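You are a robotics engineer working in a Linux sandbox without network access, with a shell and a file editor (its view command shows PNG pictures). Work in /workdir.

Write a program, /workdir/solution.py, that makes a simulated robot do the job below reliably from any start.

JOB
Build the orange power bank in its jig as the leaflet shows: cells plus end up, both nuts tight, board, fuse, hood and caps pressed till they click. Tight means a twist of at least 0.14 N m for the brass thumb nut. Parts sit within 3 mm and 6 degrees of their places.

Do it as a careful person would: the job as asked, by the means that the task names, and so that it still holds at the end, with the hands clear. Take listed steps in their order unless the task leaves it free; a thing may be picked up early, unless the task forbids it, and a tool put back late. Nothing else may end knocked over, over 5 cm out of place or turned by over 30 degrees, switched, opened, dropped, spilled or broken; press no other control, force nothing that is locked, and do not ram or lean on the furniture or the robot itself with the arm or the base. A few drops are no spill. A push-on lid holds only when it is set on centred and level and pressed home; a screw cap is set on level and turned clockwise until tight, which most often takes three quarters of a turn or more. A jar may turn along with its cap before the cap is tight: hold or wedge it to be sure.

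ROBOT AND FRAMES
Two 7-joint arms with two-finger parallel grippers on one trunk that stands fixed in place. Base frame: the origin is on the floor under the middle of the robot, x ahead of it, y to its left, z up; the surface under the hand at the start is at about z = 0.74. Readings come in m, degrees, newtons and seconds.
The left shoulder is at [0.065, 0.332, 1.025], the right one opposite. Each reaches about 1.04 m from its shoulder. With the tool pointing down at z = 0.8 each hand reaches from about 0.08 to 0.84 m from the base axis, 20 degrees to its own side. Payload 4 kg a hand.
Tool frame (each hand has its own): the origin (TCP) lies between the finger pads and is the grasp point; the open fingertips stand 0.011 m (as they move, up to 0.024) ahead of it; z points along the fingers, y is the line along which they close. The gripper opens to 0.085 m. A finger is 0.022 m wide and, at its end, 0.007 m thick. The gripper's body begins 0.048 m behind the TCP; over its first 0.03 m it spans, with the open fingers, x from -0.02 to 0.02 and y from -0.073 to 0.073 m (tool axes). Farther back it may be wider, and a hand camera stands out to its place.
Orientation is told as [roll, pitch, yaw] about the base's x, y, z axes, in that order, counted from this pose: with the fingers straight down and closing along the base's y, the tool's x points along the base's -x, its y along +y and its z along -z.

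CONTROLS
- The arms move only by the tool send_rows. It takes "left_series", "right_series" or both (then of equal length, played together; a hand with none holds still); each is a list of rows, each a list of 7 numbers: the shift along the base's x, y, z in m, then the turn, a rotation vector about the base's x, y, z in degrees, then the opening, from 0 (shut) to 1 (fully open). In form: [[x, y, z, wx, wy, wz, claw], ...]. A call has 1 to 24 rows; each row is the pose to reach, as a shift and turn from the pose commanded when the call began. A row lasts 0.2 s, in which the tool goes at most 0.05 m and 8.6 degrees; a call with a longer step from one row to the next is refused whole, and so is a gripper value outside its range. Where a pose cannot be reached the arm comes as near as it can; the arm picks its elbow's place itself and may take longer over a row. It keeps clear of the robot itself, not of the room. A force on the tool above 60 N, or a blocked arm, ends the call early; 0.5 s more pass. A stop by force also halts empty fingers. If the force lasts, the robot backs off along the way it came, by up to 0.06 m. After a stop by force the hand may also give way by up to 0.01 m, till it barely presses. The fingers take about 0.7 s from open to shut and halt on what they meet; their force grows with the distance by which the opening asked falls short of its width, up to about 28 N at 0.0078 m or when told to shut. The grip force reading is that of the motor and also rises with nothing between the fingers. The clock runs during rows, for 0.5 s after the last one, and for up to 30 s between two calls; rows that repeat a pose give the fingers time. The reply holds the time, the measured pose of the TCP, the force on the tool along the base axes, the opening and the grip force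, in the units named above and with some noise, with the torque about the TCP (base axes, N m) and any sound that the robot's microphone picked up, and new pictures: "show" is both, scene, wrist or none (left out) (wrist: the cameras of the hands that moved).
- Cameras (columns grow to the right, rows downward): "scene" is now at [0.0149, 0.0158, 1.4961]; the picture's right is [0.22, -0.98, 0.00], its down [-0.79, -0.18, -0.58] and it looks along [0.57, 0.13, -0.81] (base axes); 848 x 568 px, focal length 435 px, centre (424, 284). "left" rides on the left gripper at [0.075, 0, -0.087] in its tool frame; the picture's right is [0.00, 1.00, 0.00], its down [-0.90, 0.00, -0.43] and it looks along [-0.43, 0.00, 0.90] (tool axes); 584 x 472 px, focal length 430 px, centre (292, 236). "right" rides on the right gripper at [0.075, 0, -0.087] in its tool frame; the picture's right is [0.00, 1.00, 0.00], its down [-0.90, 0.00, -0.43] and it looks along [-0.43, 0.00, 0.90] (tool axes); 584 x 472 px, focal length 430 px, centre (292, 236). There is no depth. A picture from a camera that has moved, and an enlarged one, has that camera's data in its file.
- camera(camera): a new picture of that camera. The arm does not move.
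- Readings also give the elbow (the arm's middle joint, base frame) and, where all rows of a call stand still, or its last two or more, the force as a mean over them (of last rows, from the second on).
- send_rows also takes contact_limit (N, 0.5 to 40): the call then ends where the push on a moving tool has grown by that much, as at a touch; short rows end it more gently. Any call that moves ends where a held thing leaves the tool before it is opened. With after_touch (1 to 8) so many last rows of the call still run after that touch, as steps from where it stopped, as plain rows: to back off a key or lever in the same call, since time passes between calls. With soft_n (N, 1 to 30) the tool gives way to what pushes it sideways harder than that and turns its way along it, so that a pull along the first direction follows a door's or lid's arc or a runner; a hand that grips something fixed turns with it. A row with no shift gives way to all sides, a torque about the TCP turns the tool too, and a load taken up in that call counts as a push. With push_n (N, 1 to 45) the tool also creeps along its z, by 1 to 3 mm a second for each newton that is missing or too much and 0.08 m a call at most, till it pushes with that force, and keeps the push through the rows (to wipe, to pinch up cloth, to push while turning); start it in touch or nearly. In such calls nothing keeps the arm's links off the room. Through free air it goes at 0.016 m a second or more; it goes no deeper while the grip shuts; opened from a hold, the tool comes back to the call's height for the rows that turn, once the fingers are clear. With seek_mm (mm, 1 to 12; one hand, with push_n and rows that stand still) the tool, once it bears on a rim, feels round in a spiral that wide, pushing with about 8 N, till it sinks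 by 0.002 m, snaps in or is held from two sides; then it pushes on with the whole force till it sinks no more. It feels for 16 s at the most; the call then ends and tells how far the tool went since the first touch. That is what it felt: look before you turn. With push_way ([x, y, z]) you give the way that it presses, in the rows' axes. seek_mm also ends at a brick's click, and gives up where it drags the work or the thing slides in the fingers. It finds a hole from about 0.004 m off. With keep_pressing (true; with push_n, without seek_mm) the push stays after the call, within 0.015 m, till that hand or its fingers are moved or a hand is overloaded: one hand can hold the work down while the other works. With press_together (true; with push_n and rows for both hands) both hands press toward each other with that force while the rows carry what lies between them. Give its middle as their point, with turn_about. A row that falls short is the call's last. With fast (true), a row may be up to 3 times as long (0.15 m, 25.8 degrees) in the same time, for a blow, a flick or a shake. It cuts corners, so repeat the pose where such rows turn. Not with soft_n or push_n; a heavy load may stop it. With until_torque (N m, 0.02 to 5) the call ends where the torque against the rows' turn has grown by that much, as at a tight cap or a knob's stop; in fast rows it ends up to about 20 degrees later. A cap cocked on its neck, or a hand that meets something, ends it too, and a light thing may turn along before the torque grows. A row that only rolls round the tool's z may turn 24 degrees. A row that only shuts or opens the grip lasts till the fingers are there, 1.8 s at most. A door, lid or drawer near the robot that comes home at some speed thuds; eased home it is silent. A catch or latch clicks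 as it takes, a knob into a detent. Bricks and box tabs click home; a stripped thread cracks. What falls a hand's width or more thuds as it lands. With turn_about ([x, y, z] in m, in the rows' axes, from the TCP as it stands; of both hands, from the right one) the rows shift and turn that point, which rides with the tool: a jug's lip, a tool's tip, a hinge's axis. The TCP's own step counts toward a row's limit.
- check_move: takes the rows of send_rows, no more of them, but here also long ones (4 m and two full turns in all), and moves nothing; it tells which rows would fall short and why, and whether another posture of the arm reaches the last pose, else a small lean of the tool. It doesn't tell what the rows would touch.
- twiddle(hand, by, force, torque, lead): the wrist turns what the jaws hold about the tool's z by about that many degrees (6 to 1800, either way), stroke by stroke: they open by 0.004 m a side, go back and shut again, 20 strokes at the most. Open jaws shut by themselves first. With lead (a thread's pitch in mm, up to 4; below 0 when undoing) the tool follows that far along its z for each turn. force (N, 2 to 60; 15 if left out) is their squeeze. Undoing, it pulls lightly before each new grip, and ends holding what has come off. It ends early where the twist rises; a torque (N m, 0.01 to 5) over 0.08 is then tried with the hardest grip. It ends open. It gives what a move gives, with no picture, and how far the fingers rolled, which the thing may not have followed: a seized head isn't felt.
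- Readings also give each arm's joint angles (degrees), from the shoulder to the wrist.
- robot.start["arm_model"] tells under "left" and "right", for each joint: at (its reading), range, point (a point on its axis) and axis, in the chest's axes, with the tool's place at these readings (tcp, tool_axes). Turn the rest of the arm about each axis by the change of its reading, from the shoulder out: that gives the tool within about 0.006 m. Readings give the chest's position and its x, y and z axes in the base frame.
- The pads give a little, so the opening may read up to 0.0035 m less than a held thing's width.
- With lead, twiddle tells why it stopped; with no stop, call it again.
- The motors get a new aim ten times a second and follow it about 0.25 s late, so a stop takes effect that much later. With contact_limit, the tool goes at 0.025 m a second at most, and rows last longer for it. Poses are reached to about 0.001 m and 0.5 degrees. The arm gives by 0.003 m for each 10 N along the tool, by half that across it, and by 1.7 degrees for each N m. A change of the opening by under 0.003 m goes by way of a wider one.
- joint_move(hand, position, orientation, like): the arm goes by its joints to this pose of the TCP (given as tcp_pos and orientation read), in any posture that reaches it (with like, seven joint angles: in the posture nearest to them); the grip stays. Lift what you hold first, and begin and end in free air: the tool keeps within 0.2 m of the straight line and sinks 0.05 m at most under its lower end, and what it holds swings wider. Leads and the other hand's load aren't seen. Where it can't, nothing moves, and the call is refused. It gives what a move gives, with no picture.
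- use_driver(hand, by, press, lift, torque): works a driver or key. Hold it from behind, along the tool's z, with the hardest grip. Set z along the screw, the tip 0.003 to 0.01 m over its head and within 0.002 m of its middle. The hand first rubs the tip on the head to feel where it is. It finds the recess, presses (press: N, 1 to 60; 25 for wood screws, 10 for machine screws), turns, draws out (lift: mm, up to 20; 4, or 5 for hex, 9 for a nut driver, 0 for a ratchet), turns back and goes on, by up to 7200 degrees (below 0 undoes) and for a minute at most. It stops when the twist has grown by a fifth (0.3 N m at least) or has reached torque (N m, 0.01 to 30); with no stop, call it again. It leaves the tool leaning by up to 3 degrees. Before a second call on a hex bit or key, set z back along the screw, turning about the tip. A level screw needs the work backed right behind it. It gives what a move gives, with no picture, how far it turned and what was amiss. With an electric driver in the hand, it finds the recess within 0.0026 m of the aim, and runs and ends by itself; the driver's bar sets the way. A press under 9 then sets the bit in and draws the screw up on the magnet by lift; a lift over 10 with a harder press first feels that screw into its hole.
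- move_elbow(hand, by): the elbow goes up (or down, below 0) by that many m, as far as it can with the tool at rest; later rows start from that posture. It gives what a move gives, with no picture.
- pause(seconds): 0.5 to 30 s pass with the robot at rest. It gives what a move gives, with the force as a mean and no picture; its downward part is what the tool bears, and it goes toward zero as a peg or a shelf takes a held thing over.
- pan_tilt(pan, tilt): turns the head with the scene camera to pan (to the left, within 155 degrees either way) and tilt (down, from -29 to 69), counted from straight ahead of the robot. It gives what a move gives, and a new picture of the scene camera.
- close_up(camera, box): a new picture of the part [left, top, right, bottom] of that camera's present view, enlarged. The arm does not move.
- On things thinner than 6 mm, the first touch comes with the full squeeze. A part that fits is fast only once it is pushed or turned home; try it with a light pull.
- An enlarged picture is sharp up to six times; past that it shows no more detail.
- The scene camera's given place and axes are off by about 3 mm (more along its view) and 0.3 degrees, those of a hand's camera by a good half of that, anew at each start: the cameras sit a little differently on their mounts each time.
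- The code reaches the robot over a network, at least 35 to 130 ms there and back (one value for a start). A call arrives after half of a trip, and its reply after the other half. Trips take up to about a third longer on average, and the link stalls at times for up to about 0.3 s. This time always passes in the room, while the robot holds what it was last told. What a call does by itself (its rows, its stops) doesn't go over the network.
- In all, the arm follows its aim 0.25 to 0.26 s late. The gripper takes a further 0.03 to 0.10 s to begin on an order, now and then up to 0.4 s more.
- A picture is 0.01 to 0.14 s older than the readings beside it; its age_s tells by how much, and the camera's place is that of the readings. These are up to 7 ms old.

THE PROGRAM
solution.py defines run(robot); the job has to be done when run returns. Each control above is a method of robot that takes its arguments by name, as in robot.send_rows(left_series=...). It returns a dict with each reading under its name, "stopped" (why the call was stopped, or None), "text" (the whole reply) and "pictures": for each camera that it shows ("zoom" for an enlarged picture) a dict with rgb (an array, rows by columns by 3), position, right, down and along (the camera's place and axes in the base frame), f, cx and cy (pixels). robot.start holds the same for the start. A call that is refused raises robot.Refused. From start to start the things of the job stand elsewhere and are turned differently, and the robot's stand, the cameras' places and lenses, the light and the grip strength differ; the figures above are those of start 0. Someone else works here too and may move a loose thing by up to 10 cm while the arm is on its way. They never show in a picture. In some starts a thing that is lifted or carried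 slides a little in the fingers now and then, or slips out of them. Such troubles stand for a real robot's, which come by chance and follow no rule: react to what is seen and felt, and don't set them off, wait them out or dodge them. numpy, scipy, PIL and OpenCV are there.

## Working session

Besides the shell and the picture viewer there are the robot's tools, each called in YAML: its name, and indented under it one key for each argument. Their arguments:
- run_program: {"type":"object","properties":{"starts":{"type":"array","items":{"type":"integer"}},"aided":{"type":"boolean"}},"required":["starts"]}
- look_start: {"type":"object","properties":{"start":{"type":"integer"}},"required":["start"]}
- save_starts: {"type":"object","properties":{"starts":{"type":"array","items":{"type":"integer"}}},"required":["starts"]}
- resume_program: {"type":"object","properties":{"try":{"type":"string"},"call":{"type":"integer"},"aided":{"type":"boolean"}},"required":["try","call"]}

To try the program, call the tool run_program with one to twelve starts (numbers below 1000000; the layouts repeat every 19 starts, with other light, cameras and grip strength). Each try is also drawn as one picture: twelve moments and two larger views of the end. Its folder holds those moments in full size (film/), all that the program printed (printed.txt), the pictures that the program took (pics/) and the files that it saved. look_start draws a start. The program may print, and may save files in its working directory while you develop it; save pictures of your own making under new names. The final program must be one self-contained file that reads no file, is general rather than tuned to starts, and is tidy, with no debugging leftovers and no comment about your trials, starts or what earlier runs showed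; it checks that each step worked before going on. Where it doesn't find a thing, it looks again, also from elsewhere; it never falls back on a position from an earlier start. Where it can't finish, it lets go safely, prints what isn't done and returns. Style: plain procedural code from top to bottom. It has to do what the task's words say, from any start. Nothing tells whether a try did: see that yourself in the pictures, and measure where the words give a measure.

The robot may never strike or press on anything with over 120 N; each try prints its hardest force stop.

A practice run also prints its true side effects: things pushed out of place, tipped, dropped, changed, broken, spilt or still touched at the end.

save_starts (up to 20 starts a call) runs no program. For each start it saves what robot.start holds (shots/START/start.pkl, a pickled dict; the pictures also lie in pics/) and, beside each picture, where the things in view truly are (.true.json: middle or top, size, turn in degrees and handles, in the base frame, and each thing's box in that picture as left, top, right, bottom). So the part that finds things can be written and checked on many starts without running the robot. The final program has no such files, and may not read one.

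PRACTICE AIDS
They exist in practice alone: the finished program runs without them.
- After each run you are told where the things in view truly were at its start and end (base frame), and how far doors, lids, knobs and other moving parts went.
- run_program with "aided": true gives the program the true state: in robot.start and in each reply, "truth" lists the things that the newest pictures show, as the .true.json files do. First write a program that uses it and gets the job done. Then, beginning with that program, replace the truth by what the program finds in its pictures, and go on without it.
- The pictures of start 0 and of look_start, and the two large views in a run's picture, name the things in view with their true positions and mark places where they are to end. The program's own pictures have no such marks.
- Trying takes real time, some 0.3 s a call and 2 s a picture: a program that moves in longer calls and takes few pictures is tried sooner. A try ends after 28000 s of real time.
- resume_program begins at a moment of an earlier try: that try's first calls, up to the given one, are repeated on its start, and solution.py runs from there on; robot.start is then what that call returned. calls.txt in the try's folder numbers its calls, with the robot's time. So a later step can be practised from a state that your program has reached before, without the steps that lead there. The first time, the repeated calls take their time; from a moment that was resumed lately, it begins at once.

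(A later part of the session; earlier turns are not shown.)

```bash
cd /workdir; cat src/a_geom.py src/b_shapes.py
```

```text
"""Build the orange power bank in its jig.

Lengths are in mm and angles in degrees. A pose is a 4 x 4 matrix. The jig and the parts have
their x axis along the long side, y toward the back and z up. The left hand does all the fitting;
the right hand fetches what lies too far off and turns upright what lies on its side.
"""
from contextlib import suppress
from functools import lru_cache
from itertools import product

import cv2
import numpy as np
from scipy.optimize import least_squares
from scipy.spatial.distance import cdist
from scipy.spatial.transform import Rotation

S = {}
UP = np.array([0.0, 0, 1])
DOWN = np.diag([-1.0, 1, -1])


# ---------------------------------------------------------------- geometry

def turn(vector):
    return cv2.Rodrigues(np.radians(np.asarray(vector, float)))[0]


def turn_between(A, B):
    return np.degrees(Rotation.from_matrix(B[:3, :3] @ A[:3, :3].T).as_rotvec())


def frame(origin=(0, 0, 0), R=np.eye(3)):
    T = np.eye(4)
    T[:3, :3], T[:3, 3] = R, origin
    return T


def spun(angle):
    return frame(R=turn(angle * UP))


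def shifted(T, by):
    return frame(T[:3, 3] + by, T[:3, :3])


def inv(T):
    return frame(-T[:3, :3].T @ T[:3, 3], T[:3, :3].T)


def apply(T, points):
    return np.asarray(points, float) @ T[:3, :3].T + T[:3, 3]


def norm(v):
    return np.linalg.norm(v, axis=-1)


def unit(v):
    return v / (norm(v)[..., None] + 1e-12)


def angle_between(a, b):
    return np.degrees(np.arccos(np.clip(unit(a) @ unit(b), -1, 1)))


def heading(v):
    return np.degrees(np.arctan2(v[1], v[0]))


def tilt(T):
    return angle_between(T[:3, 2], UP)


def disc(diameter, x=0, y=0, corners=24):
    a = np.arange(corners) * 2 * np.pi / corners
    return np.c_[x + diameter / 2 * np.cos(a), y + diameter / 2 * np.sin(a)]


def rect(length, width, x=0, y=0, r=0):
    arc = np.radians([0, 30, 60, 90] if r else [45])
    return np.array([(x + sx * (length / 2 - r) + r * np.cos(a + i * np.pi / 2),
                      y + sy * (width / 2 - r) + r * np.sin(a + i * np.pi / 2))
                     for i, (sx, sy) in enumerate([(1, 1), (-1, 1), (-1, -1), (1, -1)]) for a in arc])


from a_geom import *  #dev
# ---------------------------------------------------------------- shapes

def make_shape(solids, marks=(), step=2.0):
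    """A solid is (outline, bottom, top, shade that is stronger inside it than around it).
    A mark on a top face is (outline, height, shade that is stronger around it than inside)."""
    edges, hulls, planes = [], [], []

    def add_edge(a, b, face, other_face, outward, key, is_mark):
        n = max(1, round(norm(b - a) / step))
        for s in (np.arange(n) + 0.5) / n:
            edges.append((a + s * (b - a), unit(b - a), face, other_face, outward, key, is_mark, norm(b - a) / n))

    for outline, bottom, top, key in solids:
        low, high = (np.c_[outline, np.full(len(outline), z)] for z in (bottom, top))
        side = unit(np.cross(np.roll(low, -1, 0) - low, UP))
        hulls.append(np.r_[low, high])
        planes.append((np.r_[side, [UP, -UP]], np.r_[(side * low).sum(1), top, -bottom]))
        for i in range(len(low) if key else 0):
            add_edge(high[i - 1], high[i], side[i - 1], UP, side[i - 1] + UP, key, False)
            add_edge(low[i - 1], low[i], side[i - 1], -UP, side[i - 1] - UP, key, False)
            add_edge(low[i], high[i], side[i - 1], side[i], side[i - 1] + side[i], key, False)
    for outline, z, key in marks:
        ring = np.c_[outline, np.full(len(outline), z)]
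        for a, b in zip(ring, np.roll(ring, -1, 0)):
            add_edge(a, b, UP, -UP, np.cross(UP, b - a), key, True)
    names = "point", "tangent", "face", "other_face", "outward", "key", "is_mark", "length"
    shape = {name: np.array(column) for name, column in zip(names, zip(*edges))}
    corners = np.vstack(hulls)
    shape.update(solids=solids, marks=marks, hulls=hulls, planes=planes, corners=corners,
                 middle=(corners.min(0) + corners.max(0)) / 2, size=norm(np.ptp(corners, axis=0)))
    return shape


POCKETS = [(x, y) for y in (12, -12) for x in (-36, -12, 12, 36)]
STUDS = [(-57, 9), (57, 9)]
PEGS = [(-34, 8), (34, 8)]
PORTS = [(-24, -8), (24, -8)]

SHAPES = {
    "jig": make_shape(
        [(rect(144, 58, r=5), 0, 42, "dark"), (rect(139, 53, r=3), 42, 48, "dark"),
         (rect(180, 88, r=4), 0, 4, "dark"), (rect(157, 70.5), 4, 13, None)]
        + [(disc(12.5, *p, 8), 48, 62, None) for p in STUDS] + [(disc(5, *p, 8), 62, 82.5, None) for p in STUDS],
        [(disc(19.5, *p), 48, "light") for p in POCKETS]),
    "rack": make_shape([(rect(150, 74, r=4), 0, 20, "dark")], step=3),
    "bar": make_shape([(rect(160, 26, r=3), 0, 11, "dark")], step=3),
    "pad": make_shape([(rect(118, 55, r=4), 0, 8, "red")], step=3),
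    "cell": make_shape([(disc(18.3), 0, 64.5, "teal")], [(disc(14), 64.5, "teal")]),
    "spacer": make_shape(
        [(rect(132, 49, r=4), 0, 11, "light")],
        [(disc(19.5, *p), 11, "light") for p in POCKETS] + [(disc(6.4, *p), 11, "light") for p in STUDS]),
    "plate": make_shape(
        [(rect(132, 46, r=3), 0, 1.6, "red"), (rect(30, 14, 0, -7), 1.6, 9, "not red")]
        + [(disc(8, *p, 6), 1.6, 10, None) for p in PEGS] + [(disc(4, *p, 6), 10, 15.5, None) for p in PEGS],
        [(disc(6.4, *p), 1.6, "red") for p in STUDS]),
    "nut": make_shape([(disc(19.6), 0, 10, "yellow")], [(disc(6.6), 10, "any")], 1.5),
    "board": make_shape(
        [(rect(84, 40, r=2), 0, 1.6, "blue"), (rect(23, 9, 0, 11), 1.6, 6.5, "not blue"),
         (rect(8, 8, 0, -8), 1.6, 6, "not blue"), (disc(4, 0, -8, 6), 6, 15, None)]
        + [(rect(14, 6.8, *p), 1.6, 16.6, "not blue") for p in PORTS],
        [(disc(5.2, *p), 1.6, "blue") for p in PEGS], 1.5),
    "fuse": make_shape(
        [(rect(19, 5.5), 0, 11.5, "yellow")] + [(rect(4.4, 0.8, x), -4.5, 0, "any") for x in (-4.6, 4.6)], step=1),
    "hood": make_shape(
        [(rect(144, 58, r=5), 0, 63, "orange")],
        [(rect(12.6, 5.6, *p), 63, "light") for p in PORTS] + [(disc(8.5, 0, -8), 63, "light")]),
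    "black cap": make_shape([(rect(19, 12, r=3), 0, 8, "dark"), (rect(11.6, 4.4), -4, 0, "dark")], step=1),
    "blue cap": make_shape([(disc(14), 0, 7.5, "blue"), (disc(7.2, corners=12), -3.8, 0, "blue")], step=1),
}
```

```bash
cd /workdir; cat src/c_fit.py src/c2_grip.py src/c3_map.py
```

```text
from b_shapes import *  #dev
# ---------------------------------------------------------------- fitting shapes to pictures

SHADES = {"light": (0.33, 0.33, 0.33), "dark": (-0.33, -0.33, -0.33), "any": (0.33, 0.33, 0.33),
          "teal": (-1, 0.8, 0.2), "red": (1, -0.7, -0.3), "not red": (-1, 0.7, 0.3), "blue": (-1, 0, 1),
          "not blue": (1, 0, -1), "yellow": (0.5, 0.5, -1), "orange": (1, 0, -1)}


def project(pic, points):
    d = apply(inv(pic["T"]), points)
    return d[..., :2] / np.maximum(d[..., 2:], 1) * pic["f"] + pic["centre"]


def in_view(pic, uv, border=4):
    return ((uv > border) & (uv < np.array(pic["log"].shape[1::-1]) - border)).all(-1)


def sample(image, uv):
    uv = (uv - 0.5).astype(np.float32)
    return cv2.remap(image, uv[..., 0], uv[..., 1], cv2.INTER_LINEAR, borderMode=cv2.BORDER_REPLICATE)


def hidden(shape, T, points, eye, grow=-0.15):
    """Tells for each point whether the shape lies between it and the eye."""
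    points, eye = apply(inv(T), points), apply(inv(T), eye)
    hit = np.zeros(len(points), bool)
    for normals, offsets in shape["planes"]:
        t = (offsets + grow - points @ normals.T) / ((rate := (eye - points) @ normals.T) + 1e-9)
        hit |= np.maximum(np.where(rate < 0, t, 0).max(1), 0) < np.where(rate >= 0, t, 1).min(1)
    return hit


def silhouette(pic, shape, T, grow=0.0):
    mask = np.zeros(pic["log"].shape[:2], np.uint8)
    for hull in shape["hulls"]:
        outline = cv2.convexHull(np.int32(project(pic, apply(T, hull))))
        cv2.fillConvexPoly(mask, outline, 1)
        width = 2 * grow * pic["f"] / norm(apply(T, hull.mean(0)) - pic["T"][:3, 3])
        cv2.polylines(mask, [outline], True, 1, int(np.clip(width, 1, 200)))
    return mask > 0


def find_edges(shape, T, pic, reach):
    """Looks across the shape's visible outline, as far as reach, for the picture's edges."""
    eye = pic["T"][:3, 3]
    to_eye = unit(apply(inv(T), eye) - shape["point"])
    a, b = (to_eye * shape["face"]).sum(1), (to_eye * shape["other_face"]).sum(1)
    i = np.flatnonzero(np.where(shape["is_mark"], a > 0.3, a * b < 0))
    X = apply(T, shape["point"][i])
    uv = project(pic, X)
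    seen = in_view(pic, uv) & ~hidden(shape, T, X, eye)
    seen[seen] = ~pic["covered"][tuple(np.int32(uv[seen]).T[::-1])]
    i, X, uv = i[seen], X[seen], uv[seen]
    if len(i) < 3:
        return None
    tangent = shape["tangent"][i] @ T[:3, :3].T
    across = np.cross(unit(X - eye), tangent)
    length = shape["length"][i] * norm(across)
    across = unit(across) * np.sign((across * (shape["outward"][i] @ T[:3, :3].T)).sum(1))[:, None]
    normal = unit((across @ pic["T"][:3, :3])[:, :2])
    scale = ((project(pic, X + 0.1 * across) - uv) * normal).sum(1) * 10 + 1e-6
    span = max(reach * scale.mean(), 2.5)
    pitch = max(span / 16, 0.5)
    gap = int(np.ceil(max(1.5, 0.15 * scale.mean()) / pitch))
    steps = np.arange(-round(span / pitch) - gap, round(span / pitch) + gap + 1) * pitch
    line, aside = uv[:, None] + steps[:, None] * normal[:, None], normal[:, None, ::-1] * (1.5, -1.5)
    colours = sum(sample(pic["log"], line + s * aside) for s in (-1, 0, 1)) / 3
    profile = (colours * np.array([SHADES[key] for key in shape["key"][i]])[:, None]).sum(2)
    drop, at = profile[:, :-2 * gap] - profile[:, 2 * gap:], steps[gap:-gap]
    drop = np.where((shape["key"][i] == "any")[:, None], np.abs(drop), drop)
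    best = np.argmax(np.minimum(drop, 0.3 + 0.3 * drop) * np.exp(-0.7 * (at / span) ** 2), 1)
    near = np.clip(best[:, None] + np.arange(-gap, gap + 1), 0, len(at) - 1)
    mass = np.take_along_axis(drop, near, 1)
    strength = mass.max(1)
    mass = np.maximum(mass - 0.5 * strength[:, None], 1e-6)
    offset = (mass * at[near]).sum(1) / mass.sum(1)
    return dict(index=i, X=X, across=across, error=offset / scale, scale=scale, length=length, normal=normal,
                uv=uv + offset[:, None] * normal, weight=length * np.clip(strength / 0.1 - 0.4, 0, 1))


def fit(shape, T, pics, reaches, spread=(30, 30, 30, 30, 30, 30), guess=None, axes=np.eye(3)):
    """Draws the pose onto the edges in the pictures. The spread tells how far it is likely to be
    shifted along and turned about the axes from the guess. Returns the pose and the share of
    the outline that was found."""
    guess = T if guess is None else guess
    basis = np.kron(np.eye(2), axes)
    prior = basis @ np.diag(1 / np.square(spread)) @ basis.T
    for reach in reaches:
        found = [e for pic in pics if (e := find_edges(shape, T, pic, reach))]
        if not found:
            return T, 0.0
        e = {key: np.concatenate([each[key] for each in found]) for key in found[0]}
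        centre = apply(T, shape["middle"])
        J = np.c_[e["across"], np.radians(np.cross(e["X"] - centre, e["across"]))]
        drift = np.r_[centre - apply(guess, shape["middle"]), turn_between(guess, T)]
        noise, rest = np.maximum(reach / 4, 0.35 / e["scale"]), e["error"] / 2
        for _ in range(4):
            w = e["weight"] / (noise ** 2 + rest ** 2) / 10
            step = np.linalg.solve(J.T * w @ J + prior, J.T * w @ e["error"] - prior @ drift)
            rest = e["error"] - J @ step
        T = frame(centre + step[:3], turn(step[3:])) @ shifted(T, -centre)
    agreed = e["weight"] * np.exp(-(rest / (reach / 2 + 0.7 / e["scale"])) ** 2)
    return T, agreed.sum() / (e["length"].sum() + 10)


from c_fit import *  #dev
# ---------------------------------------------------------------- the gripper

MOUNT = frame([75, 0, -87], np.array([[0, 1, 0], [-0.9026, 0, -0.4305], [-0.4305, 0, 0.9026]]).T)


def fingertip(width):
    """How far the fingertips stand ahead of the TCP at this opening."""
    return np.sqrt(57.5 ** 2 - (width / 2 - 5.5) ** 2) - 33


def lattice(x, y, z):
    return np.stack(np.meshgrid(x, y, z), -1).reshape(-1, 3)


def finger(width, opening):
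    """Points on the pad, its backing and the links of one finger, between two openings."""
    tip, y = fingertip(width), opening / 2
    across = np.linspace(width / 2, y + 6.5, 2 + int((opening - width + 13) / 8))
    pad = np.r_[lattice(np.linspace(-11, 11, 7), across, [tip]), lattice([-11, 11], across, tip - np.r_[3, 7, 12, 19, 28])]
    backing = lattice([-7, -2.5, 2.5, 7], [y + 10, y + 13.5], [tip - 6, tip - 14, tip - 24])
    links = np.r_[lattice([-20, -10, 0, 10, 20], [width / 2, y + 8, y + 16], [tip - 38, tip - 48]),
                  lattice([-12, 0, 12], [y + 24], [tip - 34]), lattice([-14, 0, 14], [y + 33], [tip - 45])]
    return pad, backing, links


@lru_cache
def gripper(width, opening):
    """Points on the two fingertips, and points on the rest of the hand and the wrist."""
    pad, backing, links = finger(width, opening)
    half = np.r_[links, lattice([-16, 0, 16], np.linspace(opening / 2 + 33, 64 + opening / 8, 3)[1:], [-52, -66, -85]),
                 lattice([-20, -7, 7, 20], [0, 12, 24], [-48]), lattice([60, 72, 85, 97], [0, 12, 24], [-68, -113]),
                 lattice([97], [0, 12, 24], [-83, -98]), lattice([-28, -41, -54], [0, 12, 24], [-68, -120])]
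    rings = [np.c_[disc(d, corners=16), np.full(16, z)] for d, z in ((76, -72), (80, -110), (90, -160), (96, -230), (110, -310))]
    tips = np.r_[pad, backing]
    return np.r_[tips, tips * (1, -1, 1)], np.vstack([half, half * (1, -1, 1), *rings])


def finger_mask(pic, tool, opening):
    """Where the hand's own fingers stand in its camera's picture."""
    mask = np.zeros(pic["log"].shape[:2], np.uint8)
    pad, backing, links = finger(opening, opening)
    for piece in (np.r_[pad, pad - 12 * UP], np.r_[backing, links, links - 20 * UP]):
        for side in (1, -1):
            outline = cv2.convexHull(np.int32(np.clip(project(pic, apply(tool, piece * (1, side, 1))), -9000, 9000)))
            cv2.fillConvexPoly(mask, outline, 1)
            cv2.polylines(mask, [outline], True, 1, int(pic["f"] / 60))
    return mask > 0


from c2_grip import *  #dev
# ---------------------------------------------------------------- the bench as a map of heights

WALL = -335
LEAFLET_SLOPE = np.tan(np.radians(60))
MAP = np.stack(np.meshgrid(np.arange(-360, 480), np.arange(-340, 520)), -1)


def on_bench(T):
    return inv(S["bench"]) @ T


def middle_of(thing):
    return apply(thing["T"], SHAPES[thing["kind"]]["middle"])


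def corners_of(thing):
    return apply(on_bench(thing["T"]), SHAPES[thing["kind"]]["corners"])


def leaflet_foot():
    """The leaflet leans back from a line that lies behind all the things on the bench."""
    return max([205] + [(corners_of(thing) @ [0, 1, -1 / LEAFLET_SLOPE]).max() + 3 for thing in S["things"]])


def relief(without=None, room=True):
    """The heights of the known things, mm by mm, and with room those of the wall and the leaflet."""
    heights = np.zeros(MAP.shape[:2], np.float32)
    if room:
        heights[:] = np.where(MAP[..., 0] < WALL, 2000, np.maximum(MAP[..., 1] - leaflet_foot(), 0) * LEAFLET_SLOPE)
    for thing in (thing for thing in S["things"] if thing is not without):
        shape, T = SHAPES[thing["kind"]], on_bench(thing["T"])
        for hull, (normals, offsets) in zip(shape["hulls"], shape["planes"]):
            outline = np.maximum(np.int32(apply(T, hull)[:, :2] - MAP[0, 0]), 0)
            window = np.s_[outline[:, 1].min():outline[:, 1].max() + 2, outline[:, 0].min():outline[:, 0].max() + 2]
            normals = normals @ T[:3, :3].T + 1e-9
            z = (offsets + normals @ T[:3, 3] - MAP[window] @ normals[:, :2].T) / normals[:, 2]
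            top, bottom = z[..., normals[:, 2] > 0].min(-1), z[..., normals[:, 2] < 0].max(-1)
            heights[window] = np.maximum(heights[window], np.where(top > bottom, top, 0))
    return heights


def widened(heights, by):
    return cv2.dilate(heights, cv2.getStructuringElement(cv2.MORPH_ELLIPSE, (2 * by + 1, 2 * by + 1)))


def height_at(heights, points):
    x, y = (np.clip(np.int32(points[..., i] + (0.5 - MAP[0, 0, i])), 0, MAP.shape[1 - i] - 1) for i in (0, 1))
    return heights[y, x]


def gap(heights, points):
    """How far the points, given against the bench, stay above the heights."""
    return (points[..., 2] - height_at(heights, points)).min(-1)


def sight_blocked(heights, X, eye):
    return gap(heights, apply(inv(S["bench"]), X + np.arange(10, 150, 3)[:, None] * unit(eye - X))) < 0
```

```bash
cd /workdir; cat src/d_find.py
```

```text
from c3_map import *  #dev
# ---------------------------------------------------------------- finding things

# Ranges of lightness and saturation (logarithms against the bench top) and of hue.
COLOURS = {
    "jig": [(-3, -0.55), (0, 0.17), (0, 360)], "hood": [(-1.2, 0.4), (0.45, 2), (75, 97)],
    "cell": [(-1.6, 0.3), (0.2, 2), (175, 218)], "rack": [(-1, -0.3), (0.035, 0.2), (240, 320)],
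    "bar": [(-0.6, -0.12), (0.035, 0.16), (250, 320)], "pad": [(-1, 0), (0.5, 2), (15, 55)],
    "plate": [(-1.5, -0.3), (0.4, 2), (15, 48)], "board": [(-1.3, 0.1), (0.2, 2), (240, 288)],
    "spacer": [(0.07, 1), (0, 0.11), (0, 360)], "nut": [(-1.2, 0.7), (0.15, 1.1), (96, 135)],
    "fuse": [(-1, 0.5), (0.35, 2), (99, 130)], "blue cap": [(-1.1, 0.3), (0.22, 2), (238, 280)],
    "black cap": [(-3, -0.85), (0, 0.17), (0, 360)]}
COUNT = {"cell": 8, "nut": 2, "black cap": 2}
FIXTURES = ("jig", "rack", "bar", "pad")
SMALL = ("fuse", "nut", "blue cap", "black cap")
ROUND = ("cell", "nut", "blue cap")
MISTAKEN_FOR = {"jig": ("rack", "bar", "black cap"), "rack": ("bar", "black cap"), "bar": ("black cap",),
                "pad": ("plate",), "hood": ("pad", "plate", "fuse", "nut", "black cap"),
                "cell": ("cell", "nut", "black cap"), "plate": ("fuse", "nut", "black cap"),
                "board": ("blue cap", "black cap")}
LEVEL, ON_SIDE, ON_END, OVERTURNED = np.eye(3), turn([90, 0, 0]), turn([0, 90, 0]), turn([180, 0, 0])
RESTS = {"nut": [LEVEL, ON_END], "blue cap": [LEVEL, ON_END, OVERTURNED], "fuse": [ON_SIDE, LEVEL, ON_END, OVERTURNED],
         "black cap": [LEVEL, ON_SIDE, ON_END, OVERTURNED]}
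STILL = [0.01] * 6
PITCH = 1.5
BENCH = np.stack(np.meshgrid(np.arange(-335, 405, PITCH), np.arange(-315, 235, PITCH)), -1)


def bench_colour(pics):
    pixels = np.vstack([pic["log"][::4, ::4][~pic["covered"][::4, ::4]] for pic in pics])
    low, high = np.percentile(pixels.mean(1), [45, 95])
    return np.median(pixels[(pixels.mean(1) >= low) & (pixels.mean(1) <= high)], 0)


def coloured(pic, kind):
    """The pixels that have the colour of this kind of thing."""
    if "masks" not in pic:
        log = pic["log"] - S["ground"]
        pixels = log[::4, ::4][~pic["covered"][::4, ::4]]
        bare = (np.ptp(pixels, axis=1) < 0.08) & (np.abs(pixels.mean(1)) < 0.3)
        log -= np.median(pixels[bare], 0) if bare.mean() > 0.1 else 0
        red, green = log[..., 0] - log[..., 1], log[..., 1] - log[..., 2]
        tint = np.dstack([log.mean(2), np.hypot(red, green), (np.degrees(np.arctan2(green, red)) + 30) % 360])
        masks = {name: cv2.inRange(tint, *map(tuple, np.transpose(ranges).tolist())) > 0 for name, ranges in COLOURS.items()}
        masks["nut"] |= tint[..., 0] > 0.33
        pic["masks"] = sum(np.uint16(mask) << i for i, mask in enumerate(masks.values()))
    return pic["masks"] & (1 << list(COLOURS).index(kind)) > 0


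def stencil(shape, T):
    """The view from above: the body counts for, its holes and its surroundings against."""
    half = int(shape["size"] / 2 / PITCH) + 6
    body, holes = np.zeros((2, 2 * half + 1, 2 * half + 1), np.uint8)
    cv2.fillConvexPoly(body, cv2.convexHull(np.int32(np.round(apply(T, shape["hulls"][0])[:, :2] / PITCH + half))), 1)
    for outline, _, _ in shape["marks"] if tilt(T) < 1 and shape is not SHAPES["jig"] else ():
        ring = outline.mean(0) + 0.8 * (outline - outline.mean(0))
        cv2.fillConvexPoly(holes, np.int32(np.round(ring @ T[:2, :2].T / PITCH + T[:2, 3] / PITCH + half)), 1)
    around = cv2.dilate(body, np.ones((9, 9))) > cv2.dilate(body, np.ones((3, 3)))
    against = around + 3.0 * holes
    return np.float32((body > holes) / (body > holes).sum() - against / against.sum())


def resting(kind, R, x=0.0, y=0.0):
    """The pose, against the bench, of a thing that rests there with this turn."""
    shape = SHAPES[kind]
    return frame([*([x, y] - (R @ shape["middle"])[:2]), -(shape["corners"] @ R[2]).min()], R)


def spots(kind, rest, pics, count, heights):
    """The likeliest poses of this kind of thing, judged by its colour and outline as seen from above."""
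    shape, small = SHAPES[kind], kind in SMALL
    ground = height_at(heights, BENCH) * small
    points = apply(S["bench"], np.dstack([BENCH, ground + apply(resting(kind, rest), shape["hulls"][0])[:, 2].max()]))
    total, most, seen = np.zeros((3, *ground.shape), np.float32)
    for pic in pics:
        blind = pic["covered"].copy()
        for thing in S["things"]:
            if kind in MISTAKEN_FOR.get(thing["kind"], ()) or thing["kind"] in SMALL:
                blind |= silhouette(pic, SHAPES[thing["kind"]], thing["T"], 2)
        uv = project(pic, points)
        shown = in_view(pic, uv) & (sample(np.float32(blind), uv) == 0)
        layer = sample(np.float32(coloured(pic, kind)), uv) * shown
        if small:
            _, label, stats, _ = cv2.connectedComponentsWithStats(np.uint8(layer > 0.5))
            layer[stats[label, cv2.CC_STAT_AREA] * PITCH ** 2 > 1300] = 0
        total, most, seen = total + layer, np.maximum(most, layer), seen + shown
    plan = total / np.maximum(seen, 1)
    plan = (plan + most) / 2 if small else plan
    yaws = [0] if kind in ROUND and rest is LEVEL else np.arange(0, 180, 30 if small else 7.5)
    poses = [resting(kind, turn(yaw * UP) @ rest) for yaw in yaws]
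    scores = np.array([cv2.filter2D(plan, -1, stencil(shape, T)) for T in poses])
    best, found = scores.max(0), []
    floor = max(0.17, 0.35 * best.max())
    while len(found) < count and best.max() > floor:
        at = np.unravel_index(best.argmax(), best.shape)
        found.append(S["bench"] @ shifted(poses[scores[:, at[0], at[1]].argmax()], [*BENCH[at], ground[at]]))
        best[norm(BENCH - BENCH[at]) < min(shape["size"] / 3, 40) + 6 * small - 9 * (kind == "cell")] = 0
    return found


def match(kind, T, pics):
    """How well the colours in the pictures bear out this pose, from 0 to 1."""
    shape, shared, joint = SHAPES[kind], 0, 30
    for pic in pics:
        mask, body, rim = coloured(pic, kind), silhouette(pic, shape, T), silhouette(pic, shape, T, 4)
        shared += (mask & body & ~pic["covered"]).sum()
        joint += ((mask & rim | body) & ~pic["covered"]).sum()
    return shared / joint


def variants(kind, T, rests=4):
    """The ways in which a thing seen at about this pose may lie."""
    middle = apply(T, SHAPES[kind]["middle"])
    if kind in SMALL:
        turns = [turn(yaw * UP) @ rest for rest in RESTS[kind][:rests] for upright in [abs(rest[2, 2]) > 0.9]
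                 for yaw in ([0] if upright and kind in ROUND else range(0, 180 if upright else 360, 30))]
    else:
        alike = kind in FIXTURES or kind == "cell" and tilt(T) < 45
        turns = [turn(yaw * UP) @ T[:3, :3] for yaw in ([0] if alike else [0, 180])]
    return [frame(middle - R @ SHAPES[kind]["middle"], R) for R in turns]


def levelled(kind, T, pics):
    """Sets a thing level, and down on the bench if it is near it, unless the pictures speak against that."""
    shape = SHAPES[kind]
    axis, middle = np.abs(T[2, :3]).argmax(), apply(T, shape["middle"])
    lean = np.degrees(np.cross(T[:3, axis] * np.sign(T[2, axis]), UP))
    flat = fit(shape, frame(middle, turn(lean)) @ shifted(T, -middle), pics, (1.5, 1, 0.7), (2, 2, 2, 0.01, 0.01, 10))[0]
    if fit(shape, flat, pics, [0.7], STILL)[1] > 0.8 * fit(shape, T, pics, [0.7], STILL)[1] and norm(lean) < 16:
        T = flat
    rise = apply(on_bench(T), shape["corners"])[:, 2].min()
    return shifted(T, -rise * UP) if rise < 1.5 and T is flat else T


def settle(kind, guesses, pics, reach, spread):
    """Fits all guesses roughly and the better ones closely; returns the best pose and its score."""
    shape, results = SHAPES[kind], []
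    rough = [(*fit(shape, T, pics, (reach, reach * 0.6, reach * 0.35), spread), T) for T in guesses]
    reaches = [r for r in (5, 3, 2, 1.5, 1, 0.7) if r < max(reach * 0.4, 1.1)]
    for T, _, guess in sorted(rough, key=lambda r: -r[1])[:6]:
        T, share = fit(shape, T, pics, reaches, spread, guess)
        usual = tilt(T) > 60 if kind == "fuse" else tilt(T) < 40
        results.append((T, share * match(kind, T, pics) ** (1 if kind in SMALL else 0.5) * (1 if usual else 0.88)))
    return max(results, key=lambda r: r[1])


def best_views(kind, T, pics, heights, count=4):
    """The pictures that show this place best. Seen from straight above, brass only glares."""
    X, rated = apply(T, SHAPES[kind]["middle"]), []
    for pic in pics:
        uv, eye = project(pic, X), pic["T"][:3, 3]
        if in_view(pic, uv, 12 if kind in SMALL else -20):
            column, row = np.clip(np.int32(uv), 0, np.array(pic["covered"].shape[::-1]) - 1)
            hindered = pic["covered"][row, column] or sight_blocked(heights, X, eye)
            glares = kind == "nut" and angle_between(eye - X, UP) < 14
            if not (hindered and kind in SMALL):
                rated.append((norm(uv - pic["centre"]) / pic["f"] + hindered + 2 * glares, pic))
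    rated.sort(key=lambda r: r[0])
    return [pic for i, (cost, pic) in enumerate(rated[:count]) if cost < 2 or i == 0]


def missing(kind):
    return COUNT.get(kind, 1) - sum(thing["kind"] == kind for thing in S["things"])


def forget(thing):
    S["things"] = [other for other in S["things"] if other is not thing]


def loose(kind=None):
    return [thing for thing in S["things"] if not thing["fixed"] and kind in (None, thing["kind"])]


def take_stock(pics):
    """Drops the known things that have gone, and adds the missing ones that the pictures show."""
    for thing in loose():
        views = best_views(thing["kind"], thing["T"], pics, relief(thing, False))
        if len(views) > 1 and max(match(thing["kind"], thing["T"], [pic]) for pic in views) < 0.2:
            forget(thing)
    searches = [[(kind, LEVEL)] for kind in ("hood", "cell", "rack", "bar", "pad", "plate", "board", "spacer")]
    for search in searches + [[("cell", ON_END)], [(kind, RESTS[kind][0]) for kind in SMALL]]:
        found, heights = [], relief(room=False)
        for kind, rest in search:
            stands = kind in FIXTURES + ("hood", "cell") and rest is LEVEL
            spread = (20, 20, 1, 1, 1, 20) if stands or kind in SMALL else (20, 20, 5, 6, 6, 20)
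            for seed in spots(kind, rest, pics, missing(kind) + 3, heights) if missing(kind) else ():
                views = best_views(kind, seed, pics, heights, 3 if kind in SMALL else 4)
                guesses = variants(kind, seed, 2 if kind in ("fuse", "black cap") else 1)
                T, score = settle(kind, guesses, views, 4 if kind in SMALL + ROUND else 12, spread)
                doubts = sum(kind == other and norm(T[:3, 3] - X) < 12 for other, X in S["mistaken"])
                score *= 0.6 ** doubts * (0.7 if len(views) < 2 else 1)
                found.append(dict(kind=kind, T=T, score=score, fixed=kind in FIXTURES))
                S.setdefault("dbg", []).append((kind, T, score, match(kind, T, views)))  #dev
        for new in sorted(found, key=lambda thing: -thing["score"]):
            taken = [norm(middle_of(new) - middle_of(t)) < 12 for t in S["things"] if t["kind"] in SMALL + ROUND]
            if new["score"] > (0.12 if new["kind"] in SMALL else 0.2) and missing(new["kind"]) and not any(taken):
                S["things"].append(new)


def calibrate(pics, jig, doubt):
    """Finds how a hand's camera sits on its mount, and the jig's pose, from the cell pockets."""
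    pockets = make_shape([(rect(1, 1), 0, 1, None)], SHAPES["jig"]["marks"])
    starts = [shifted(jig, doubt * np.array([x, y, 0])) for x in (-1, 0, 1) for y in (-1, 0, 1)]
    jig = max((fit(pockets, T, pics, (6, 4, 3), (20, 20, 1, 0.01, 0.01, 5)) for T in starts), key=lambda r: r[1])[0]
    jig = frame([*jig[:2, 3], starts[0][2, 3]]) @ spun(heading(jig[:, 0]))
    spread = np.array([2, 2, 2, 0.2, 0.2, 0.2, 5, 5, 0.5, 1e-3, 1e-3, 2, 0.2])

    def nudge(x):
        return frame(x[:3], turn(x[3:6]))

    def misfit(x):
        errors = []
        for pic, e in found:
            uv = project({**pic, "T": pic["T"] @ nudge(x)}, apply(jig @ nudge(x[6:]), pockets["point"][e["index"]]))
            error = ((uv - e["uv"]) * e["normal"]).sum(1) / e["scale"] + x[12]
            errors.append(error / np.hypot(1, 3 * error / reach) * np.sqrt(e["weight"] / e["length"]))
        return np.concatenate([*errors, x / spread])

    x = np.zeros(13)
    for reach in (4, 3, 2, 1.5, 1, 0.7):
        found = [(pic, e) for pic in pics
                 if (e := find_edges(pockets, jig @ nudge(x[6:]), {**pic, "T": pic["T"] @ nudge(x)}, reach))]
        x = least_squares(misfit, x, x_scale=spread).x
    S["cal"] = x  #dev
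    pics = [{**pic, "T": pic["T"] @ nudge(x)} for pic in pics]
    return nudge(x), jig @ nudge(x[6:]), fit(pockets, jig @ nudge(x[6:]), pics, [1], STILL)[1]
```

```bash
cd /workdir; cat src/e_move.py src/f_plan.py
```

```text
from d_find import *  #dev
# ---------------------------------------------------------------- moving the arms

OPEN = 85
OTHER = {"left": "right", "right": "left"}
SHOULDER = {"left": np.array([60, 330, 1025]), "right": np.array([60, -330, 1025])}
PARKED = {"left": frame([270, 300, 1020], turn(170 * UP) @ DOWN), "right": frame([300, -420, 1020], turn(160 * UP) @ DOWN)}


class Mishap(Exception):
    """A step went wrong in a way that a new attempt may mend."""


def tcp(hand):
    R = Rotation.from_euler("xyz", S["reply"][hand + "_orientation"], degrees=True).as_matrix() @ DOWN
    return frame(1000 * np.array(S["reply"][hand + "_tcp_pos"]), R)


def opening(hand):
    return 1000 * S["reply"][hand + "_opening"]


def note(reply):
    """Keeps the readings, listens for a click and checks that nothing has left a hand."""
    S["reply"] = reply
    S["clicked"] |= "snap" in reply["text"]
    dev_note(reply)  #dev
    for hand, held in list(S["held"].items()):
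        if opening(hand) < held["width"] - 4:
            del S["held"][hand]
            S["places to check"].append(tcp(hand)[:3, 3])
            raise Mishap(f"the {held['kind']} slipped out of the {hand} hand")
    return reply


def arm_shape(hand, T, swivel=0.0):
    """The upper arm's axes, the elbow's bend and the elbow's place for this tool pose. Without a swivel
    to the right, the elbow stands straight above the line from the shoulder to the wrist."""
    wrist = T[:3, 3] - 309.5 * T[:3, 2] - SHOULDER[hand]
    span = norm(wrist)
    bend = np.arccos(np.clip((span ** 2 - 420.8 ** 2 - 314.4 ** 2) / (2 * 420.8 * 314.4), -1, 1))
    lift = np.arccos(wrist[2] / span) - np.arctan2(314.4 * np.sin(bend), 420.8 + 314.4 * np.cos(bend))
    R = turn(swivel * wrist / span) @ turn(UP * heading(wrist)) @ turn([0, np.degrees(lift), 0])
    return R, np.degrees(bend), SHOULDER[hand] + 420.8 * R[:, 2]


def posture(hand, T, swivel=0.0):
    """The joint angles for this tool pose."""
    R, elbow, _ = arm_shape(hand, T, swivel)
    M = (R @ turn([0, elbow, 0])).T @ T[:3, :3] * (-1, -1, 1)
    joints = []
    for axes, most in ((R, 100), (M, 125)):
        roll, bend = heading(axes[:, 2]), angle_between(axes[:, 2], UP)
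        twist = heading([axes[0, 0] + axes[1, 1], axes[1, 0] - axes[0, 1]])
        if abs(roll) > most:
            roll, bend = roll - 180 * np.sign(roll), -bend
        joints += [roll, bend, (twist - roll + 180) % 360 - 180]
    side = 1 if hand == "left" else -1
    return np.insert(joints, 3, elbow) * (-side, 1, side, 1, side, 1, side)


def wall_gap(X):
    return apply(inv(S["bench"]), X)[0] - WALL


def swivel_for(hand, T):
    """How far the elbow has to swivel to keep off the wall at this tool pose."""
    return np.clip((150 - wall_gap(arm_shape(hand, T)[2])) / 4.5, 0, 22)


def strain(hand, T):
    """How awkward this pose is for the arm; infinite where it is out of reach or meets the other, parked hand."""
    q = posture(hand, T)
    crowded = 250 - norm((T[:3, 3] - 309.5 * T[:3, 2] - PARKED[OTHER[hand]][:3, 3])[:2])
    excess = np.maximum([45 - q[3], q[3] - 120, abs(q[5]) - 92, 35 - q[5], (abs(q[6]) - 125) / 2, crowded / 3], 0) / 20
    change = np.abs(q - S["reply"][hand + "_joint angles"]).max()
    return np.inf if excess.max() > 1 else (excess ** 2).sum() + change / 400


def move(hand, *path, grip=None, step=44, **options):
    """Goes along straight lines through the poses. Returns why it was stopped, if it was."""
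    S["grip"][hand] = S["grip"][hand] if grip is None else min(grip, OPEN)
    poses = [tcp(hand)]
    for T in path or poses[:]:
        A = poses[-1]
        shift, spin = T[:3, 3] - A[:3, 3], turn_between(A, T)
        only_rolls = norm(shift) < 0.01 and norm(np.cross(spin, A[:3, 2])) < 0.01
        n = int(max(norm(shift) / step, norm(spin) / (22 if only_rolls else 8.2))) + 1
        poses += [frame(A[:3, 3] + s * shift, turn(s * spin) @ A[:3, :3]) for s in np.arange(1, n + 1) / n]
    for first in range(0, len(poses) - 1, 16):
        A = poses[first]
        rows = [[*(T[:3, 3] - A[:3, 3]) / 1000, *turn_between(A, T), S["grip"][hand] / OPEN] for T in poses[first + 1:first + 17]]
        stopped = note(S["robot"].send_rows(**{hand + "_series": np.array(rows).tolist()}, **options))["stopped"]
        if stopped and path and not options:
            raise Mishap(f"the {hand} arm was stopped: {stopped}")
        if stopped:
            return stopped
    return None


def align(hand, T, tolerance=0.5):
    for _ in range(4):
        if norm((tcp(hand) - T)[:3, 3] * (1, 1, 0.5)) < tolerance and norm(turn_between(tcp(hand), T)) < tolerance:
            break
        move(hand, T)


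def swing(hand, T, swivel=0.0):
    """Goes to the pose by the joints; where no way is found, it tries from higher up and then from the parking place."""
    def joint_move(P):
        angles = Rotation.from_matrix(P[:3, :3] @ DOWN).as_euler("xyz", degrees=True).tolist()
        stopped = note(S["robot"].joint_move(hand=hand, position=(P[:3, 3] / 1000).tolist(), orientation=angles,
                                             like=posture(hand, P, swivel * (P is T)).tolist()))["stopped"]
        if stopped:
            raise Mishap(f"the {hand} arm was stopped: {stopped}")

    for detour in ([], [shifted(tcp(hand), 50 * UP)], [PARKED[hand]]):
        with suppress(S["robot"].Refused):
            for pose in detour + [T]:
                joint_move(pose)
            return
        dev_print("  swing refused", hand, len(detour), S["reply"][hand + "_joint angles"], posture(hand, T), tcp(hand)[:3, 3], T[:3, 3])  #dev
    raise Mishap(f"the {hand} arm finds no way")


def aloft(hand, T, clearance):
    """The pose, raised until the hand and its load clear all that stands on the bench."""
    held = S["held"].get(hand)
    load = [apply(held["offset"], SHAPES[held["kind"]]["corners"])] if held else []
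    lowest = apply(on_bench(T), np.vstack([*gripper(20, OPEN), *load]))[:, 2].min()
    highest = max(corners_of(thing)[:, 2].max() for thing in S["things"])
    return shifted(T, UP * max(0, highest + clearance - lowest))


def roomy(T):
    """The nearest pose in which the hand can turn any way without meeting the wall or the leaflet."""
    x, y, z = on_bench(T)[:3, 3]
    return frame(apply(S["bench"], [max(x, WALL + 135), min(y, 170), z]), T[:3, :3])


def swing_over(hand, T, grip=None):
    """Goes by the joints, through free air, to a pose above T."""
    start, end = aloft(hand, tcp(hand), 70), aloft(hand, T, 70)
    if np.abs(roomy(start) - tcp(hand)).max() > 5:
        move(hand, start, roomy(start), grip=grip)
    swing(hand, roomy(end), swivel_for(hand, T))
    if np.abs(roomy(end) - end).max() > 5:
        move(hand, end, grip=grip)


def travel(hand, T, grip=None):
    """Goes up, across and down to the pose. A clockwise turn by rows swings the elbow toward the wall,
    so a turn that is large or leaves the elbow too little room is made by the joints."""
    A, q = tcp(hand), S["reply"][hand + "_joint angles"]
    change, spin = np.abs(posture(hand, aloft(hand, T, 20), swivel_for(hand, T)) - q), turn_between(A, T)
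    elbow = 1000 * np.array(S["reply"][hand + "_elbow"]) + arm_shape(hand, T)[2] - arm_shape(hand, A)[2]
    if (grip or 0) > S["grip"][hand] and aloft(hand, A, 0)[2, 3] > A[2, 3] + 20:
        move(hand, A := aloft(hand, A, 0))
    if change[2] < 15 and change[6] < 90 and norm(spin) < 32 and wall_gap(elbow) + 2 * min(spin[2], 0) > 125:
        move(hand, aloft(hand, A, 20), aloft(hand, T, 20), grip=grip)
    else:
        swing_over(hand, T, grip)
    if np.abs(tcp(hand) - T).max() > 3 or grip not in (None, S["grip"][hand]):
        move(hand, T, grip=grip)


def park(hand):
    if norm((tcp(hand) - PARKED[hand])[:3, 3]) > 60:
        travel(hand, PARKED[hand])


# ---------------------------------------------------------------- looking

def picture(shot, T):
    log = cv2.GaussianBlur(np.log(shot["rgb"] + np.float32(12)), (0, 0), 0.8)
    return dict(log=log, T=T, f=shot["f"], centre=np.array([shot["cx"], shot["cy"]]), covered=np.zeros(log.shape[:2], bool))


def look(hand, X=None, size=None):
    """A picture from the hand's camera, enlarged on a patch of this size round the point X."""
    note(S["robot"].pause(seconds=0.5))
    T = tcp(hand) @ S["mount"][hand]
    if size is None:
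        shot = S["robot"].camera(camera=hand)["pictures"][hand]
    else:
        lens = S["robot"].start["pictures"][hand]
        whole, d = np.array(lens["rgb"].shape[1::-1]), apply(inv(T), X)
        half = whole / 2 * np.clip(lens["f"] * size / norm(d) / whole[1], 1 / 6, 0.99)
        at = np.clip(d[:2] / d[2] * lens["f"] + [lens["cx"], lens["cy"]], half, whole - half)
        shot = S["robot"].close_up(camera=hand, box=[*(at - half).tolist(), *(at + half).tolist()])["pictures"]["zoom"]
    pic = picture(shot, T)
    pic["covered"] = finger_mask(pic, tcp(hand), opening(hand))
    dev_pic(hand, shot, pic)  #dev
    return pic


def look_at(hand, X, distance, size=None, earlier=(), thing=None, twist=None):
    """Takes the camera to where it sees X well, from another side than in the earlier pictures."""
    heights, hand_points, options = relief(thing), np.vstack(gripper(OPEN, OPEN)), []
    sight, walls = widened(heights, 5) if thing else heights * 0, np.maximum(widened(heights, 20), 55)
    for slant, azimuth in product((20, 32, 44), range(0, 360, 30)):
        R = turn(azimuth * UP) @ turn([0, slant, 0])
        eye = X + distance * R[:, 2]
        sameness = sum(max(0, 1 - angle_between(R[:, 2], pic["T"][:3, 3] - X) / 38) for pic in earlier)
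        cost = (slant - 20) / 20 + 6 * sameness + 8 * sight_blocked(sight, X, eye)
        for roll in range(0, 360, 30):
            T = frame(eye, R @ turn(roll * UP) @ DOWN) @ inv(MOUNT)
            off_twist = 0 if twist is None else abs((heading(-T[:, 0]) - twist + 180) % 360 - 180) / 20
            options.append((cost + off_twist + (angle_between(T[:3, 2], -UP) / 60) ** 2 + 2 * strain(hand, T), T))
    for cost, T in sorted(options, key=lambda option: option[0]):
        if cost + strain(hand, roomy(aloft(hand, T, 70))) < np.inf and gap(walls, apply(on_bench(T), hand_points)) > 15:
            park(OTHER[hand])
            travel(hand, T, OPEN)
            return look(hand, X, size)
    raise Mishap(f"the {hand} camera finds no view of the place")

from e_move import *  #dev
# ---------------------------------------------------------------- choosing grips

# The faces that may be gripped: the solid's number, the closing axis and half the usable length.
PINCHES = {"cell": [(0, 1, 0)], "spacer": [(0, 1, 25)], "plate": [(1, 1, 15), (1, 0, 7)], "nut": [(0, 1, 0)],
           "board": [(4, 1, 7), (5, 1, 7)], "fuse": [(0, 1, 9.5), (0, 0, 2.75)], "hood": [(0, 1, 25)],
           "black cap": [(0, 1, 6.5), (0, 0, 3), (1, 0, 2.2)], "blue cap": [(0, 1, 0), (1, 1, 0)]}
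KEEP_ABOVE = {"plate": 2.4, "board": 5}
# In a handover the giving fingers stay below this height on the part, the taking ones above it.
SHARE_AT = {"cell": 38, "nut": 4.2, "fuse": 5.3, "black cap": 2.4, "blue cap": 2}
SLACKS = {10: 0, 5.5: 0.5}
MAX_LEAN = 52


def symmetries(kind):
    return [spun(angle) for angle in range(0, 360, 15 if kind in ROUND else 180 if kind in SMALL else 360)]


def pinch_frame(kind, pinch, angle, flip):
    """The tool's pose on the part with the fingertips at the middle of the face, and the width."""
    outline, bottom, top, _ = SHAPES[kind]["solids"][pinch[0]]
    width = np.ptp(outline, axis=0)[pinch[1]]
    R = turn(UP * 90 * (1 - pinch[1])) @ turn([0, angle, 0]) @ turn(UP * flip) @ DOWN
    return frame([*outline.mean(0), (bottom + top) / 2] - fingertip(width) * R[:, 2], R), width


@lru_cache
def pad_places(kind, pinch, angle, flip, low, high):
    """The places of the TCP at which the pads cover enough of the face, and how poor each is."""
    shape, half = SHAPES[kind], pinch[2]
    _, bottom, top, _ = shape["solids"][pinch[0]]
    G, width = pinch_frame(kind, pinch, angle, flip)
    along, up = np.linspace(-half, half, 13 if half else 1), ((np.arange(32) + 0.5) / 32 - 0.5) * (top - bottom)
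    face = (lattice(along, [0], up) if pinch[1] else lattice([0], along, up)) @ G[:3, :3]
    (left, _, near), (right, _, far) = face.min(0), face.max(0)
    shifts = lattice(np.linspace(left - 8, right + 8, 33), [0], np.linspace(near + 2, min(far + 4, near + 26), 20))
    on_pad = (np.abs(face[:, 0] - shifts[:, :1]) <= (11 if half else 7.5)) & (face[:, 2] <= shifts[:, 2:])
    enough = (min(2 * half, 22) + 1) * min(top - bottom - 1.5, 16)
    cover = np.minimum(on_pad.mean(1) * (2 * half + 1) * (top - bottom) / enough, 1)
    centre = on_pad @ face / np.maximum(on_pad.sum(1), 1)[:, None]
    flaws = 3 * (1 - cover) + 0.03 * np.abs(centre[:, 0] - shifts[:, 0]) + 0.02 * np.abs(centre[:, 0]) + 0.002 * shifts[:, 2]
    places, tips = apply(G, shifts), gripper(width, width + max(SLACKS))[0] @ G[:3, :3].T
    good = (cover >= 0.27) & (places[:, 2] + tips[:, 2].min() >= low) & (places[:, 2] + tips[:, 2].max() <= high)
    for i, (normals, offsets) in enumerate(shape["planes"]):
        if i != pinch[0]:
            good[good] = ((places[good, None] + tips) @ normals.T - offsets).max(2).min(1) > 0.5
    return places[good], flaws[good] + (0.5 if pinch[1] == 0 else 0)


def obstacle_maps(without=None):
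    heights = relief(without)
    return [widened(heights, by) for by in (1, 3, 7)]


def crowding(maps, P, R, places, width):
    """For each place of the TCP on a part at P: the cost of the tight room, and the opening to use."""
    P, costs = on_bench(P), []
    for slack, penalty in SLACKS.items():
        tips, body = (np.float32(apply(P, places)[:, None] + points @ (P[:3, :3] @ R).T) for points in gripper(width, width + slack))
        free = gap(maps[0], tips) > 0.8
        free[free] = gap(maps[2], body[free]) > 4
        costs.append(np.where(free, penalty + 0.7 * (gap(maps[1], tips) < 0.8), np.inf))
    return np.min(costs, 0), width + np.array(list(SLACKS))[np.argmin(costs, 0)]


def effort(hand, T):
    """The cost of working at this tool pose and of getting there from above."""
    lean = angle_between(T[:3, 2], -UP)
    if lean > MAX_LEAN:
        return np.inf
    failures = sum(norm((T - F)[:3, 3]) < 20 and norm(turn_between(T, F)) < 18 for F in S["failed grips"])
    high = frame([*T[:2, 3], S["bench"][2, 3] + 215], T[:3, :3])
    return (lean / 25) ** 2 + strain(hand, T) + strain(hand, high) / 4 + strain(hand, roomy(high)) / 4 + 2 * failures


def grips(hand, kind, sites, maps, low=-99, high=999, count=1):
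    """The best grips that suit the part at all these poses, each turned as its symmetry allows."""
    low, spins, options, found = max(low, KEEP_ABOVE.get(kind, low)), symmetries(kind), [], []
    for pinch, angle, flip in product(PINCHES[kind], range(-180, 180, 10), (0, 180) if len(spins) == 1 else (0,)):
        G, width = pinch_frame(kind, pinch, angle, flip)
        efforts = np.array([[effort(hand, P @ spin @ G) for spin in spins] for P in sites])
        options.append((efforts.min(1).sum(), efforts, G[:3, :3], width, (pinch, angle, flip)))
    for bound, efforts, R, width, key in sorted(options, key=lambda option: option[0]):
        if bound >= (found[count - 1]["cost"] if len(found) >= count else np.inf):
            break
        places, flaws = pad_places(kind, *key, low, high)
        if not len(places):
            continue
        costs, openings = np.full((2, *efforts.shape, len(places)), np.inf)
        for i, j in np.argwhere(np.isfinite(efforts)):
            costs[i, j], openings[i, j] = crowding(maps, sites[i] @ spins[j], R, places, width)
        costs += efforts[..., None]
        total = flaws + costs.min(1).sum(0)
        k = total.argmin()
        j = costs[0, :, k].argmin()
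        if total[k] < np.inf:
            found.append(dict(cost=total[k], tool=spins[j] @ frame(places[k], R), width=width, opening=openings[0, j, k]))
            found.sort(key=lambda grip: grip["cost"])
    return found[:count]


def fitting_pose(held, seats, maps):
    """Of a part's poses at its seat, the one that best suits the hand as it holds the part now."""
    G, options = inv(held["offset"]), []
    for P in seats:
        costs, openings = zip(*(crowding(maps, shifted(P, rise * UP), G[:3, :3], G[None, :3, 3], held["width"]) for rise in (0, 2.5)))
        options.append((min(costs[0][0], costs[1][0] + 2) + effort("left", P @ G), P, openings[np.isinf(costs[0][0]) * 1][0]))
    cost, P, release = min(options, key=lambda option: option[0])
    if cost == np.inf:
        raise Mishap(f"the {held['kind']} sits askew in the fingers")
    return P, release


def hands_clear(give, take):
    """Tells whether the two hands keep clear of each other on the same part."""
    hands = [[apply(grip["tool"], points) for points in gripper(grip["width"], grip["width"] + 12)] for grip in (give, take)]
    gaps = [cdist(np.vstack(a), b[1]).min() for a, b in (hands, hands[::-1])]
    return angle_between(give["tool"][:3, 2], take["tool"][:3, 2]) > 70 and min(gaps) > 18


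def meeting_pose(give, take):
    """The pose in the air in which both hands reach the part most easily, and its cost."""
    across, options = unit(take["tool"][:3, 2] - give["tool"][:3, 2]), []
    upright = Rotation.align_vectors([[0, -1, 0]], [across])[0].as_matrix()
    for yaw, pitch, roll in product((0, -25, 25), (0, -20, 20), range(0, 360, 20)):
        P = frame([440, 20, S["bench"][2, 3] + 240], turn(yaw * UP) @ turn([pitch, 0, 0]) @ turn([0, roll, 0]) @ upright)
        tools = {"right": P @ give["tool"], "left": P @ take["tool"]}
        options.append((sum(strain(hand, T) + strain(hand, T @ frame([0, 0, -70])) + (angle_between(T[:3, 2], -UP) / 70) ** 2
                            for hand, T in tools.items()), P))
    return min(options, key=lambda option: option[0])


def plan_handover(thing, seat, maps):
    """A grip for the right hand on the lying part, one for the left that suits the seat, and their meeting."""
    kind, plans = thing["kind"], []
    if kind not in SHARE_AT:
        return None
    gives = grips("right", kind, [thing["T"]], maps, high=SHARE_AT[kind], count=6)
    takes = grips("left", kind, [seat], maps, low=SHARE_AT[kind] + 1.2, count=3) if gives else []
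    pairs = [({**give, "tool": give["tool"] @ spun(flip)}, {**take, "tool": spin @ take["tool"]})
             for give, take, flip, spin in product(gives, takes, (0, 180), symmetries(kind)[::6 if kind in ROUND else 1])]
    for give, take in sorted(pairs, key=lambda pair: pair[0]["cost"] + pair[1]["cost"]):
        pick_up = thing["T"] @ give["tool"]
        room = crowding(maps, thing["T"], give["tool"][:3, :3], give["tool"][None, :3, 3], give["width"])[0][0]
        if len(plans) < 6 and effort("right", pick_up) + room < np.inf and hands_clear(give, take):
            cost, P = meeting_pose(give, take)
            cost += give["cost"] + take["cost"] + strain("right", pick_up)
            plans += [dict(cost=cost, give=give, take=take, meeting=P)] if cost < np.inf else []
    return min(plans, key=lambda plan: plan["cost"], default=None)


def free_spot(kind):
    """A clear place in front of the jig that both hands reach."""
    room = cv2.distanceTransform(np.uint8(relief() == 0), cv2.DIST_L2, 3)
    score = np.minimum(room, SHAPES[kind]["size"] / 2 + 45) - 0.08 * norm(MAP - (130, -130))
    score[(np.abs(MAP - (90, -150)) > (190, 90)).any(-1)] = -np.inf
    return MAP[np.unravel_index(score.argmax(), score.shape)]
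```

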